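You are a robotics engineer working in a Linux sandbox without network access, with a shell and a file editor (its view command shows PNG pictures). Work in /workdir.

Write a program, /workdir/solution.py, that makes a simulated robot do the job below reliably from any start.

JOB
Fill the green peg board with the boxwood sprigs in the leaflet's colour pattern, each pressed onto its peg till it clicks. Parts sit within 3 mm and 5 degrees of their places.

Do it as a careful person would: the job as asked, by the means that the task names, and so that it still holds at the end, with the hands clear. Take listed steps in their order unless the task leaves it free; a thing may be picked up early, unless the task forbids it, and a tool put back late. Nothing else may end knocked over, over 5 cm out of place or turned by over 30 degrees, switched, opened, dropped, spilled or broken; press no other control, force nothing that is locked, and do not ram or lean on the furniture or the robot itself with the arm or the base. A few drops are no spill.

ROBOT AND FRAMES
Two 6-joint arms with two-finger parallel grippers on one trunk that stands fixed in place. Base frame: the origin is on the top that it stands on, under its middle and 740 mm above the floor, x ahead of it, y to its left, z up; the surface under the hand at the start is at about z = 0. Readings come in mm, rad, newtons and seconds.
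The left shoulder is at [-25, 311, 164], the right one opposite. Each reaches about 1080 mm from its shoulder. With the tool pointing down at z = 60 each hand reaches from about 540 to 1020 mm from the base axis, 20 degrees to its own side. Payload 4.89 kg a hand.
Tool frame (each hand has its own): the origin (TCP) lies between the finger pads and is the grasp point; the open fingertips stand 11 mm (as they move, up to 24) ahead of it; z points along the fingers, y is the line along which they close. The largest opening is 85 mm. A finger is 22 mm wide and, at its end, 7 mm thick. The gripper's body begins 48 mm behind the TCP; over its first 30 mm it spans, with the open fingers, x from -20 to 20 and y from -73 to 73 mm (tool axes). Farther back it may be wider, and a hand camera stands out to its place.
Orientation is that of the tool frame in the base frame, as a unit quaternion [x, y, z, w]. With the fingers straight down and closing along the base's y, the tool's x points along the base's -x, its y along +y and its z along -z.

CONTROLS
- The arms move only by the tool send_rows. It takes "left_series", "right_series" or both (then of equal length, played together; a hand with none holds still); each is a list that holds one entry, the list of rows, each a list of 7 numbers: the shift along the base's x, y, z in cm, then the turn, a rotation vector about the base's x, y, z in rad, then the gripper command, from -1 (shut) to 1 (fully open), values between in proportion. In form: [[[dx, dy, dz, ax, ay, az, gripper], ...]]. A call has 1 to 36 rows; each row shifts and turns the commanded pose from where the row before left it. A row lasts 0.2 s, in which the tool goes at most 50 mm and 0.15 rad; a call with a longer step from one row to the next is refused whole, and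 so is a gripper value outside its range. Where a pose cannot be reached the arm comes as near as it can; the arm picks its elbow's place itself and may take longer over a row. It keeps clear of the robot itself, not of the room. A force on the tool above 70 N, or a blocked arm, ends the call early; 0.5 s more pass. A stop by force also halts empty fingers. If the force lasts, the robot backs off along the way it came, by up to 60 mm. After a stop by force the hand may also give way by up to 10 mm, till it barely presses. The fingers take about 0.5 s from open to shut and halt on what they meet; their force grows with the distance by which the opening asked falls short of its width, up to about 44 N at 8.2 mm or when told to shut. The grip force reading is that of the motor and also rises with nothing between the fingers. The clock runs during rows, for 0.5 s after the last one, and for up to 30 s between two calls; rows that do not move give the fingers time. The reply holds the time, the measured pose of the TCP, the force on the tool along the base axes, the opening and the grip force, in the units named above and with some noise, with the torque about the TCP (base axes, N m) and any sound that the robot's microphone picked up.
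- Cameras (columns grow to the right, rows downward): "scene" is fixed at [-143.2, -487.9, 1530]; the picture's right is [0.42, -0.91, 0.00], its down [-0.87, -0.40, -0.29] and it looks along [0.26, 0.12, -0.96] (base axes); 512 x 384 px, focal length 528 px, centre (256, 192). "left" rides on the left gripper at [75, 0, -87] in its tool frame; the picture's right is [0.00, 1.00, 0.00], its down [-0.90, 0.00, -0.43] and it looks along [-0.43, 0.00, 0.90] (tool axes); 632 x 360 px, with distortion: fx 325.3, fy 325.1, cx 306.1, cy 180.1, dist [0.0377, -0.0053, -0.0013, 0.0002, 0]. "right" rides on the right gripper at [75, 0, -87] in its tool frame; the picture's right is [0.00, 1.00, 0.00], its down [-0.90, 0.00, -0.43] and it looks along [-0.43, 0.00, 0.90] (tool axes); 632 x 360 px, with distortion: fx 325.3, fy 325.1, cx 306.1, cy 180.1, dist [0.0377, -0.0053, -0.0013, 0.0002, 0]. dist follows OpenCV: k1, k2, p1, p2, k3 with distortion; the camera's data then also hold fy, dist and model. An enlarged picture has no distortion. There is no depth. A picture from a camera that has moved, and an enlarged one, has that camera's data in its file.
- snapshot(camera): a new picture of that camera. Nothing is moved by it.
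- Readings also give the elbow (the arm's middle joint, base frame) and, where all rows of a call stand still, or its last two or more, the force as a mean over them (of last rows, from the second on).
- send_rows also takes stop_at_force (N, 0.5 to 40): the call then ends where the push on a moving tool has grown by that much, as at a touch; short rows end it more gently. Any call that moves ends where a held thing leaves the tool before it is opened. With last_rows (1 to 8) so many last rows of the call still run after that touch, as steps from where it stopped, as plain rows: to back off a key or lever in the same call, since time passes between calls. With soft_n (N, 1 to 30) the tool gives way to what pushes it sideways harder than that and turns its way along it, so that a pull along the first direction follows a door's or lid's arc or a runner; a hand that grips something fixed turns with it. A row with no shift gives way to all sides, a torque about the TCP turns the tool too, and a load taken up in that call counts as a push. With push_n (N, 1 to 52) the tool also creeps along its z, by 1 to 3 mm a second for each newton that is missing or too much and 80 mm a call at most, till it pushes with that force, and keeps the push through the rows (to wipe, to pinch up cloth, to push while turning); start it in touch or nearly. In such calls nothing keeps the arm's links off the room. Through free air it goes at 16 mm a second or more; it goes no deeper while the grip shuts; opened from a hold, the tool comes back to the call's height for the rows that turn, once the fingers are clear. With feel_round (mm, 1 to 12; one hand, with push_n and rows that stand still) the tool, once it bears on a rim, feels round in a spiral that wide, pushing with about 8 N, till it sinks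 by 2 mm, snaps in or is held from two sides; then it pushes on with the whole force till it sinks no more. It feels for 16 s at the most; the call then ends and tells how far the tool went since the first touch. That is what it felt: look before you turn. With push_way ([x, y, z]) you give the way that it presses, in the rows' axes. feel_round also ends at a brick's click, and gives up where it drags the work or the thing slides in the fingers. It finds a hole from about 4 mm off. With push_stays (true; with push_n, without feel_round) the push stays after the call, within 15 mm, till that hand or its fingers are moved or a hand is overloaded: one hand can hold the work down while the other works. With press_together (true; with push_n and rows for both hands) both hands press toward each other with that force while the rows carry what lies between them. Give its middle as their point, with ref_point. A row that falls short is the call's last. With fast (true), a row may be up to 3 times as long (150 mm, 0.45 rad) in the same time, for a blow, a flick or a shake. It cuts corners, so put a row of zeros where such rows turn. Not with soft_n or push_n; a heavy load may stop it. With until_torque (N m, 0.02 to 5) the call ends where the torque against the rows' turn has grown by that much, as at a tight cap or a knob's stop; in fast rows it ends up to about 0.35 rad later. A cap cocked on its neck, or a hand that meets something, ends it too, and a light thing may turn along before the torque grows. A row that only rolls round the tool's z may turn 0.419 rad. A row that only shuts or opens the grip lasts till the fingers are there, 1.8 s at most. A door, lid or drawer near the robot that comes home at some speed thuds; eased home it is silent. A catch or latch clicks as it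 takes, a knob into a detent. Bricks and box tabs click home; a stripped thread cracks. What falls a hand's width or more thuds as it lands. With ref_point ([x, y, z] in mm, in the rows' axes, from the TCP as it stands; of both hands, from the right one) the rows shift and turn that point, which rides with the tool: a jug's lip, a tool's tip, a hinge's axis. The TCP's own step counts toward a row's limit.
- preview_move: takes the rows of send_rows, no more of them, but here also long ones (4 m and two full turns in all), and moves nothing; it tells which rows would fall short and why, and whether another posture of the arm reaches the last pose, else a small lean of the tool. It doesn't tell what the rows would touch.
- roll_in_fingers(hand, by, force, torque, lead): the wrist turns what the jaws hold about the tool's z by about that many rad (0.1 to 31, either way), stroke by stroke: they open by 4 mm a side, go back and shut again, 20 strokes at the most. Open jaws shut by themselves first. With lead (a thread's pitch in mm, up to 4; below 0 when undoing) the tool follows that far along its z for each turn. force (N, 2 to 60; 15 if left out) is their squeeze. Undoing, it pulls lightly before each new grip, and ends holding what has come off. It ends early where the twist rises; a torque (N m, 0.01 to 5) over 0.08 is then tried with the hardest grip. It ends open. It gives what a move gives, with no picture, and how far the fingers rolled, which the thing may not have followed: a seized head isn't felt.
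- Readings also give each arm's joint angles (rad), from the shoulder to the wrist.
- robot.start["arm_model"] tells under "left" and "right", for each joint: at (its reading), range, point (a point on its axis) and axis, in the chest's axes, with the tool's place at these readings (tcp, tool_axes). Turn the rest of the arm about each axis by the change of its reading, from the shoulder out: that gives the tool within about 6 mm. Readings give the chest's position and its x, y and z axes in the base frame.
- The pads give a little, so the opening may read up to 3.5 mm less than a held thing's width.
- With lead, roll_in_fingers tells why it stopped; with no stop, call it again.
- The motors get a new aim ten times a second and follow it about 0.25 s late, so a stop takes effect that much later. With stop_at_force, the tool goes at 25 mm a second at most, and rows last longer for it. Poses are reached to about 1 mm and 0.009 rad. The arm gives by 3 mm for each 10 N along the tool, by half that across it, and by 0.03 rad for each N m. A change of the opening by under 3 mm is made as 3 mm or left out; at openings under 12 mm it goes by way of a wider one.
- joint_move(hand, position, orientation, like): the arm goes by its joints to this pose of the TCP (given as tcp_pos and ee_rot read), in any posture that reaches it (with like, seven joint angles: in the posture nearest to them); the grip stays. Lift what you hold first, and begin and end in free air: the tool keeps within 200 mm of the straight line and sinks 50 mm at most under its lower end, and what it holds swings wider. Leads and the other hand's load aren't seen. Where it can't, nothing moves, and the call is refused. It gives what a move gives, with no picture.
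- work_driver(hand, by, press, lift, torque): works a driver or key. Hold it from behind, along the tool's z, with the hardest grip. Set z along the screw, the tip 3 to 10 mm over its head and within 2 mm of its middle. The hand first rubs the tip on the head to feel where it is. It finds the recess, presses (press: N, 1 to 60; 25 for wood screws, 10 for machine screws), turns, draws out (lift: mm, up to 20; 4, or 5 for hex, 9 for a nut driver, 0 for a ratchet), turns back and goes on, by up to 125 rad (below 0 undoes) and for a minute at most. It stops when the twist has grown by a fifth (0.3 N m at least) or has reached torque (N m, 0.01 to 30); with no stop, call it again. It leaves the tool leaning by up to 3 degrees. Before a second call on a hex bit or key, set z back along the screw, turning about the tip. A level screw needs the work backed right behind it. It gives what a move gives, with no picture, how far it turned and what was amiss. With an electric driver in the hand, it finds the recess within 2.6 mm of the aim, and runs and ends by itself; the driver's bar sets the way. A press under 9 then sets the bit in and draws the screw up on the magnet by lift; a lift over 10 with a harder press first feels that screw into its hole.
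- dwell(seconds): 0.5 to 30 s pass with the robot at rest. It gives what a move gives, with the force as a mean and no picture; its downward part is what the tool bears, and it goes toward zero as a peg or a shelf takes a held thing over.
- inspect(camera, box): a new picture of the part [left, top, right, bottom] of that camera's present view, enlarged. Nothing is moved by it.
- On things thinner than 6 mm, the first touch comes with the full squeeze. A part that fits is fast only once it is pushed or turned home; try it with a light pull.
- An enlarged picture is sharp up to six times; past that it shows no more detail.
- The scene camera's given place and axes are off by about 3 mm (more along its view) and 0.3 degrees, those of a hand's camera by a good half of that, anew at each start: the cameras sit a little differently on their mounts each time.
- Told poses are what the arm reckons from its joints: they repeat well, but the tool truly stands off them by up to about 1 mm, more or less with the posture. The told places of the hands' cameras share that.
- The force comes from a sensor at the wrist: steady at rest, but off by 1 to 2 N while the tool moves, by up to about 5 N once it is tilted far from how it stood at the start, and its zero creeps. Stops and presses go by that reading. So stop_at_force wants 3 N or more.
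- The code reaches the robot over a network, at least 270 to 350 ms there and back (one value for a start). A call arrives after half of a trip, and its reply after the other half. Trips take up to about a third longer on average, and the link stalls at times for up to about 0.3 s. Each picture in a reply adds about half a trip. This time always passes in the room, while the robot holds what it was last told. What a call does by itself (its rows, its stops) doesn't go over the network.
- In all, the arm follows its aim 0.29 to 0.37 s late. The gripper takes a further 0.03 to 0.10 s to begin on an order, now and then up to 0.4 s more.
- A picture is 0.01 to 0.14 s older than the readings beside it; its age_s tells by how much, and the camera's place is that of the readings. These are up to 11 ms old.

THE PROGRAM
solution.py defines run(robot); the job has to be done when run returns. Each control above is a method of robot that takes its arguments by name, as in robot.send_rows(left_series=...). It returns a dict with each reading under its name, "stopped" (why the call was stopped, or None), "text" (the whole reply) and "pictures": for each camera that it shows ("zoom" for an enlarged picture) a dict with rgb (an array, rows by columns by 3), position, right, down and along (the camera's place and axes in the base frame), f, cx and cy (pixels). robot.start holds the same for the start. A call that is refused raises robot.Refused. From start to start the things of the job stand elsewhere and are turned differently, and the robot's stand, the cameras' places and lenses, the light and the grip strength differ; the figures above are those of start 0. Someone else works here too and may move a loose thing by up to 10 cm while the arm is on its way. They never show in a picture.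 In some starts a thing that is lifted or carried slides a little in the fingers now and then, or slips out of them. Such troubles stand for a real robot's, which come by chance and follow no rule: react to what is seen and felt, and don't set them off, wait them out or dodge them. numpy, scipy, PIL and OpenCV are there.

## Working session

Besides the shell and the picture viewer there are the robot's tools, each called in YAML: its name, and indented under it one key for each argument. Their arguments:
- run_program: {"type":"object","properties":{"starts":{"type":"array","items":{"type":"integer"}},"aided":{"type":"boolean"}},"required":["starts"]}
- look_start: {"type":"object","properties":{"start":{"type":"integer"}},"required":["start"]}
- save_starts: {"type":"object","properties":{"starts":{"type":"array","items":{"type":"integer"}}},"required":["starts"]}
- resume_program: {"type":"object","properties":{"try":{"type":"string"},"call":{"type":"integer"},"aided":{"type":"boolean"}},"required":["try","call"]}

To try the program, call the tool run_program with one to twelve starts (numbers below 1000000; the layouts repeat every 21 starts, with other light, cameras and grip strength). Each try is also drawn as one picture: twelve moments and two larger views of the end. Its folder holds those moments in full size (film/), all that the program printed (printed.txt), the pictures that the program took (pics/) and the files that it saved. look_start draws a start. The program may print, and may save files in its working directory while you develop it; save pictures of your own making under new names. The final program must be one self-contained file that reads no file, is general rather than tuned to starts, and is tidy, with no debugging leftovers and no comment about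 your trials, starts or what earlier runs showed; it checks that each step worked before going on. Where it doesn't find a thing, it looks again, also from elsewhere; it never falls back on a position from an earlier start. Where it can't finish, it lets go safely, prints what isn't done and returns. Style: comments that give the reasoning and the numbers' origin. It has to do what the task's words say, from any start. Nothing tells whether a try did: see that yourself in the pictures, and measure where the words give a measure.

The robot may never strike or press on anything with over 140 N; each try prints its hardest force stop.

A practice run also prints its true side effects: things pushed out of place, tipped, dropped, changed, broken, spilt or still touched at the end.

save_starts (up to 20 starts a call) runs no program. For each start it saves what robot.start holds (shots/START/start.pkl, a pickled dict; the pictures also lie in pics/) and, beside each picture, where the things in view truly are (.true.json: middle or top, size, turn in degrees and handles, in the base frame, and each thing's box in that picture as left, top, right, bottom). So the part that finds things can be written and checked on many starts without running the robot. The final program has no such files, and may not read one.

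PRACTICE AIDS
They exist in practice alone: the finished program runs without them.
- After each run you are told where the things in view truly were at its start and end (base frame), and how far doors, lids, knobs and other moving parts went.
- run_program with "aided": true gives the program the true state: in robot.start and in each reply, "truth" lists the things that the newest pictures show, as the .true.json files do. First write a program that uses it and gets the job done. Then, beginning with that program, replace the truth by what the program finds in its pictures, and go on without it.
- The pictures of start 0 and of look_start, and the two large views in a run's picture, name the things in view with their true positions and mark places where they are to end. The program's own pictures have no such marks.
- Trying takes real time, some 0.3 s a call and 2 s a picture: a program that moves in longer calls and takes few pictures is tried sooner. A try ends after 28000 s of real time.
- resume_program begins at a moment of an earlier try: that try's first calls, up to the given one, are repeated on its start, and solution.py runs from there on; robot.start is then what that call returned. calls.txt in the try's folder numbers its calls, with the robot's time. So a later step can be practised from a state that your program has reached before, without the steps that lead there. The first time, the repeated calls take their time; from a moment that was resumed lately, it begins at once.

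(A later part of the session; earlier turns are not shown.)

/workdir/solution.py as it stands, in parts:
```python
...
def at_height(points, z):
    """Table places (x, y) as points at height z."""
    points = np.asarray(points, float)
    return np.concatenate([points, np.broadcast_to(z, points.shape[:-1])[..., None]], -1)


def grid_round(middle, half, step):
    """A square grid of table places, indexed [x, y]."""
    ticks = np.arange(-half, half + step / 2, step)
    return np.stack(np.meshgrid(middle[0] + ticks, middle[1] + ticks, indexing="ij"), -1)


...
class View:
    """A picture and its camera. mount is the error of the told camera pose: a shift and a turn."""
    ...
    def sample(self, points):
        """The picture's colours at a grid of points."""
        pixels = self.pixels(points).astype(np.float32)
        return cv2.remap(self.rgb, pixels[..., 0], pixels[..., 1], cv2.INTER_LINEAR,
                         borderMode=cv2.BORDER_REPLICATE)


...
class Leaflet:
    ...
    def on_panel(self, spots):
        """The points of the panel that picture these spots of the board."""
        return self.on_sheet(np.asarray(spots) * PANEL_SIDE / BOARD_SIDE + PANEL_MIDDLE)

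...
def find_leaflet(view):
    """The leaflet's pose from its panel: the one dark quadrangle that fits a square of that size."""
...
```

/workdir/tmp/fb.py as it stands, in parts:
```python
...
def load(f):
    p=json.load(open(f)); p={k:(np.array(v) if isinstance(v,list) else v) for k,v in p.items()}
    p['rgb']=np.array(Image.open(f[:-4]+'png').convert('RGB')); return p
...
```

View /workdir/runs/041_start2004/film.png

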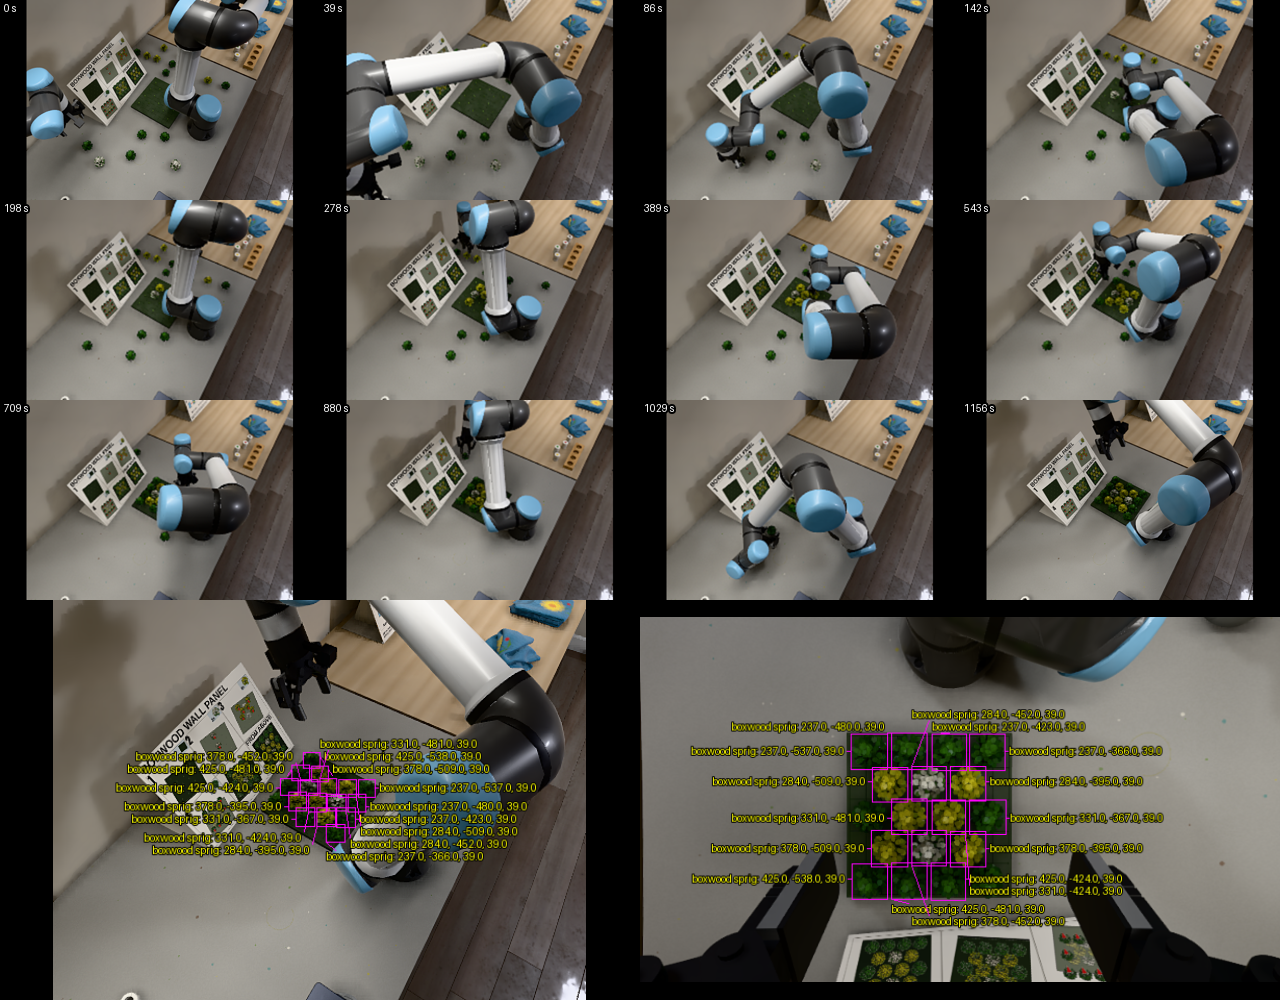

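```bash
cd /workdir && ls runs/041_start2004/pics | head -8; ls runs/041_start2004/pics | tail -6; cat > tmp/final_montage.py <<'EOF'
import glob, json, sys, re
import numpy as np, cv2
from PIL import Image
sys.path.insert(0, '/workdir')
import solution as S
tiles = []
for d in sorted(glob.glob('/workdir/runs/%s_*' % sys.argv[1])):
    pics = sorted(glob.glob(d + '/pics/*right.png'), key=lambda p: int(re.search(r'(\d+)_right', p)[1]))
    panel = None
    for p in pics[1:8]:
        pic = json.load(open(p[:-4] + '.json')); pic = {k: (np.array(v) if isinstance(v, list) else v) for k, v in pic.items()}
        pic['rgb'] = np.array(Image.open(p).convert('RGB'))
        v = S.View(pic, np.ones(3, np.float32), np.zeros(6))
        if v.axes[2, 2] < -0.9: continue
        l = S.find_leaflet(v)
        if l:
            g = S.grid_round((0, 0), 135, 1.0)[::-1, ::-1]
            panel = v.sample(l.on_panel(g)).clip(0, 255).astype(np.uint8); break
    film = np.array(Image.open(d + '/film.png').convert('RGB'))
    # last stereo picture from over the board, turned so that the leaflet is at the top
    best = None
    for p in pics[::-1][:12]:
        j = json.load(open(p[:-4] + '.json'))
        if j['position'][2] > 330: best = p; break
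    pic = json.load(open(best[:-4] + '.json')); pic = {k: (np.array(v) if isinstance(v, list) else v) for k, v in pic.items()}
    pic['rgb'] = np.array(Image.open(best).convert('RGB'))
    v = S.View(pic, np.ones(3, np.float32), np.zeros(6))
    c = v.eye + v.axes[2] * (40 - v.eye[2]) / v.axes[2, 2]
    g = S.grid_round(c[:2], 202.5, 1.5)[::-1, ::-1]
    top = v.sample(S.at_height(g, 40)).clip(0, 255).astype(np.uint8)
    t = np.hstack([cv2.resize(panel, (250, 250)), cv2.resize(top, (250, 250)), np.full((250, 8, 3), 255, np.uint8)])
    t = (255 * (t / 255.) ** 0.75).astype(np.uint8)
    cv2.putText(t, d[-4:], (3, 14), 0, 0.5, (255, 0, 0), 2)
    tiles.append(t)
rows = [np.hstack(tiles[i:i + 3]) for i in range(0, len(tiles), 3)]
Image.fromarray(np.vstack(rows)).save('/workdir/tmp/final_%s.png' % sys.argv[1])
EOF
python3 tmp/final_montage.py 041
```

```text
000_left.json
000_left.png
000_right.json
000_right.png
000_scene.json
000_scene.png
007_right.json
007_right.png
747_right.json
747_right.png
750_right.json
750_right.png
753_right.json
753_right.png
```

View /workdir/tmp/final_041.png

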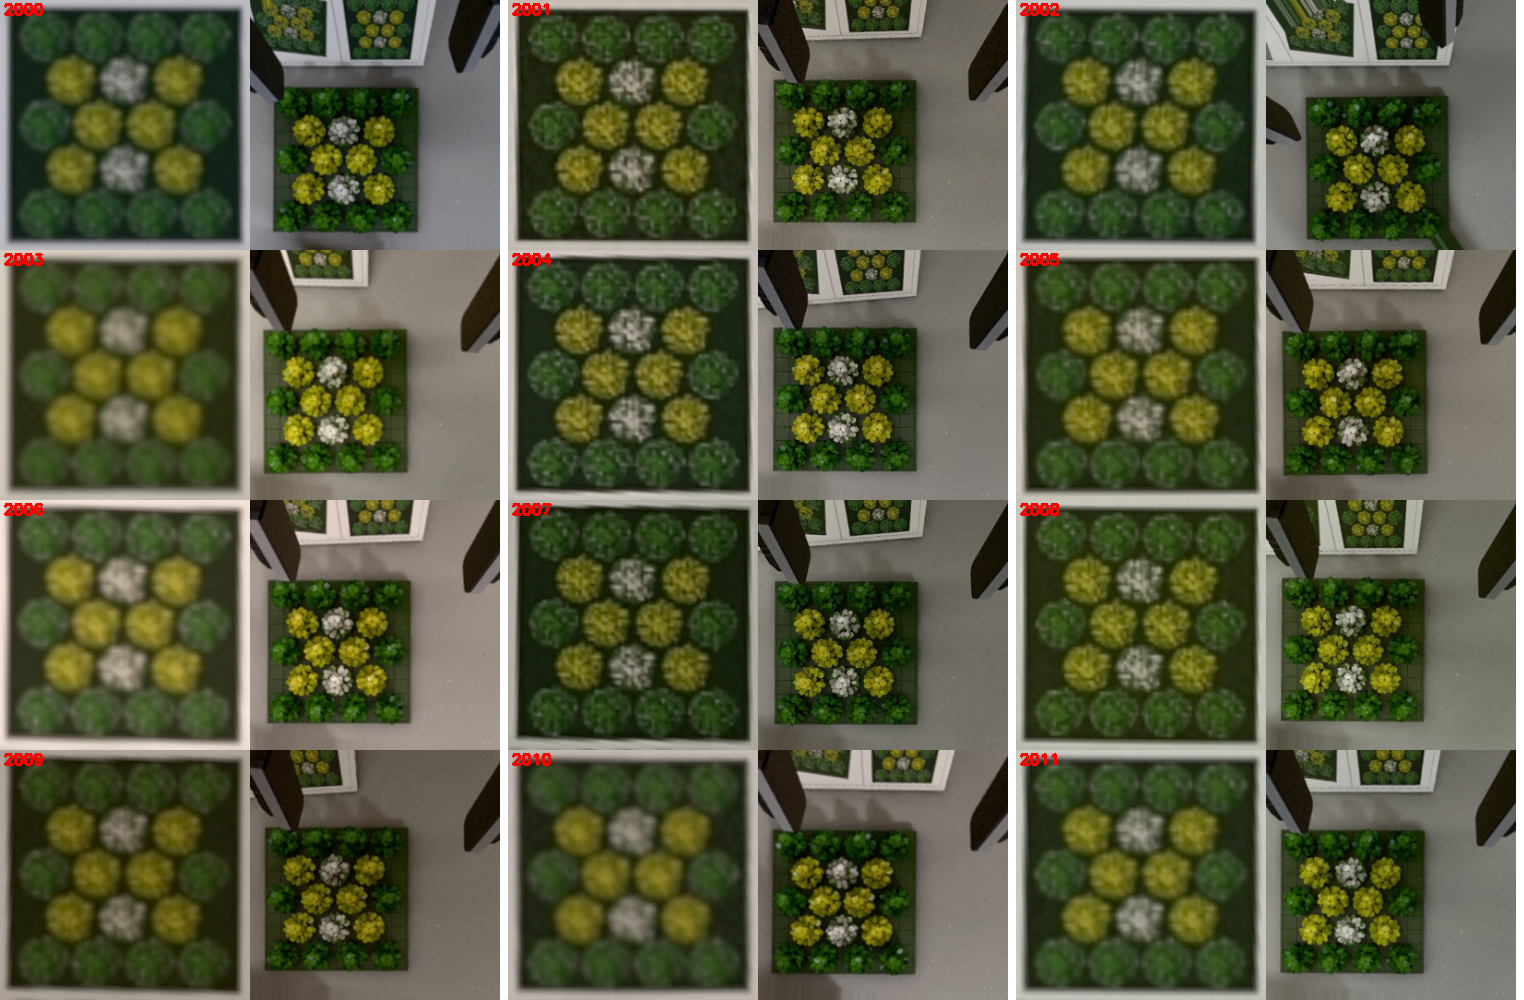

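```bash
cd /workdir && for d in runs/041_*; do cmp solution.py $d/solution.py || echo differs $d; done; grep -c "dwell" solution.py; grep -n "print(" solution.py
```

```text
1
187:    def footprint(self):
738:            place = (np.clip(pose[0], 230, self.leaflet.footprint()[:, 0].min() - 110), pose[1])
824:                self.table += list(leaflet.footprint())
1396:        print(f"Stopped: {reason}.")
1400:        print(f"Not done: no sprig is seated on pegs {empty}, counted row by row from the far left.")
```

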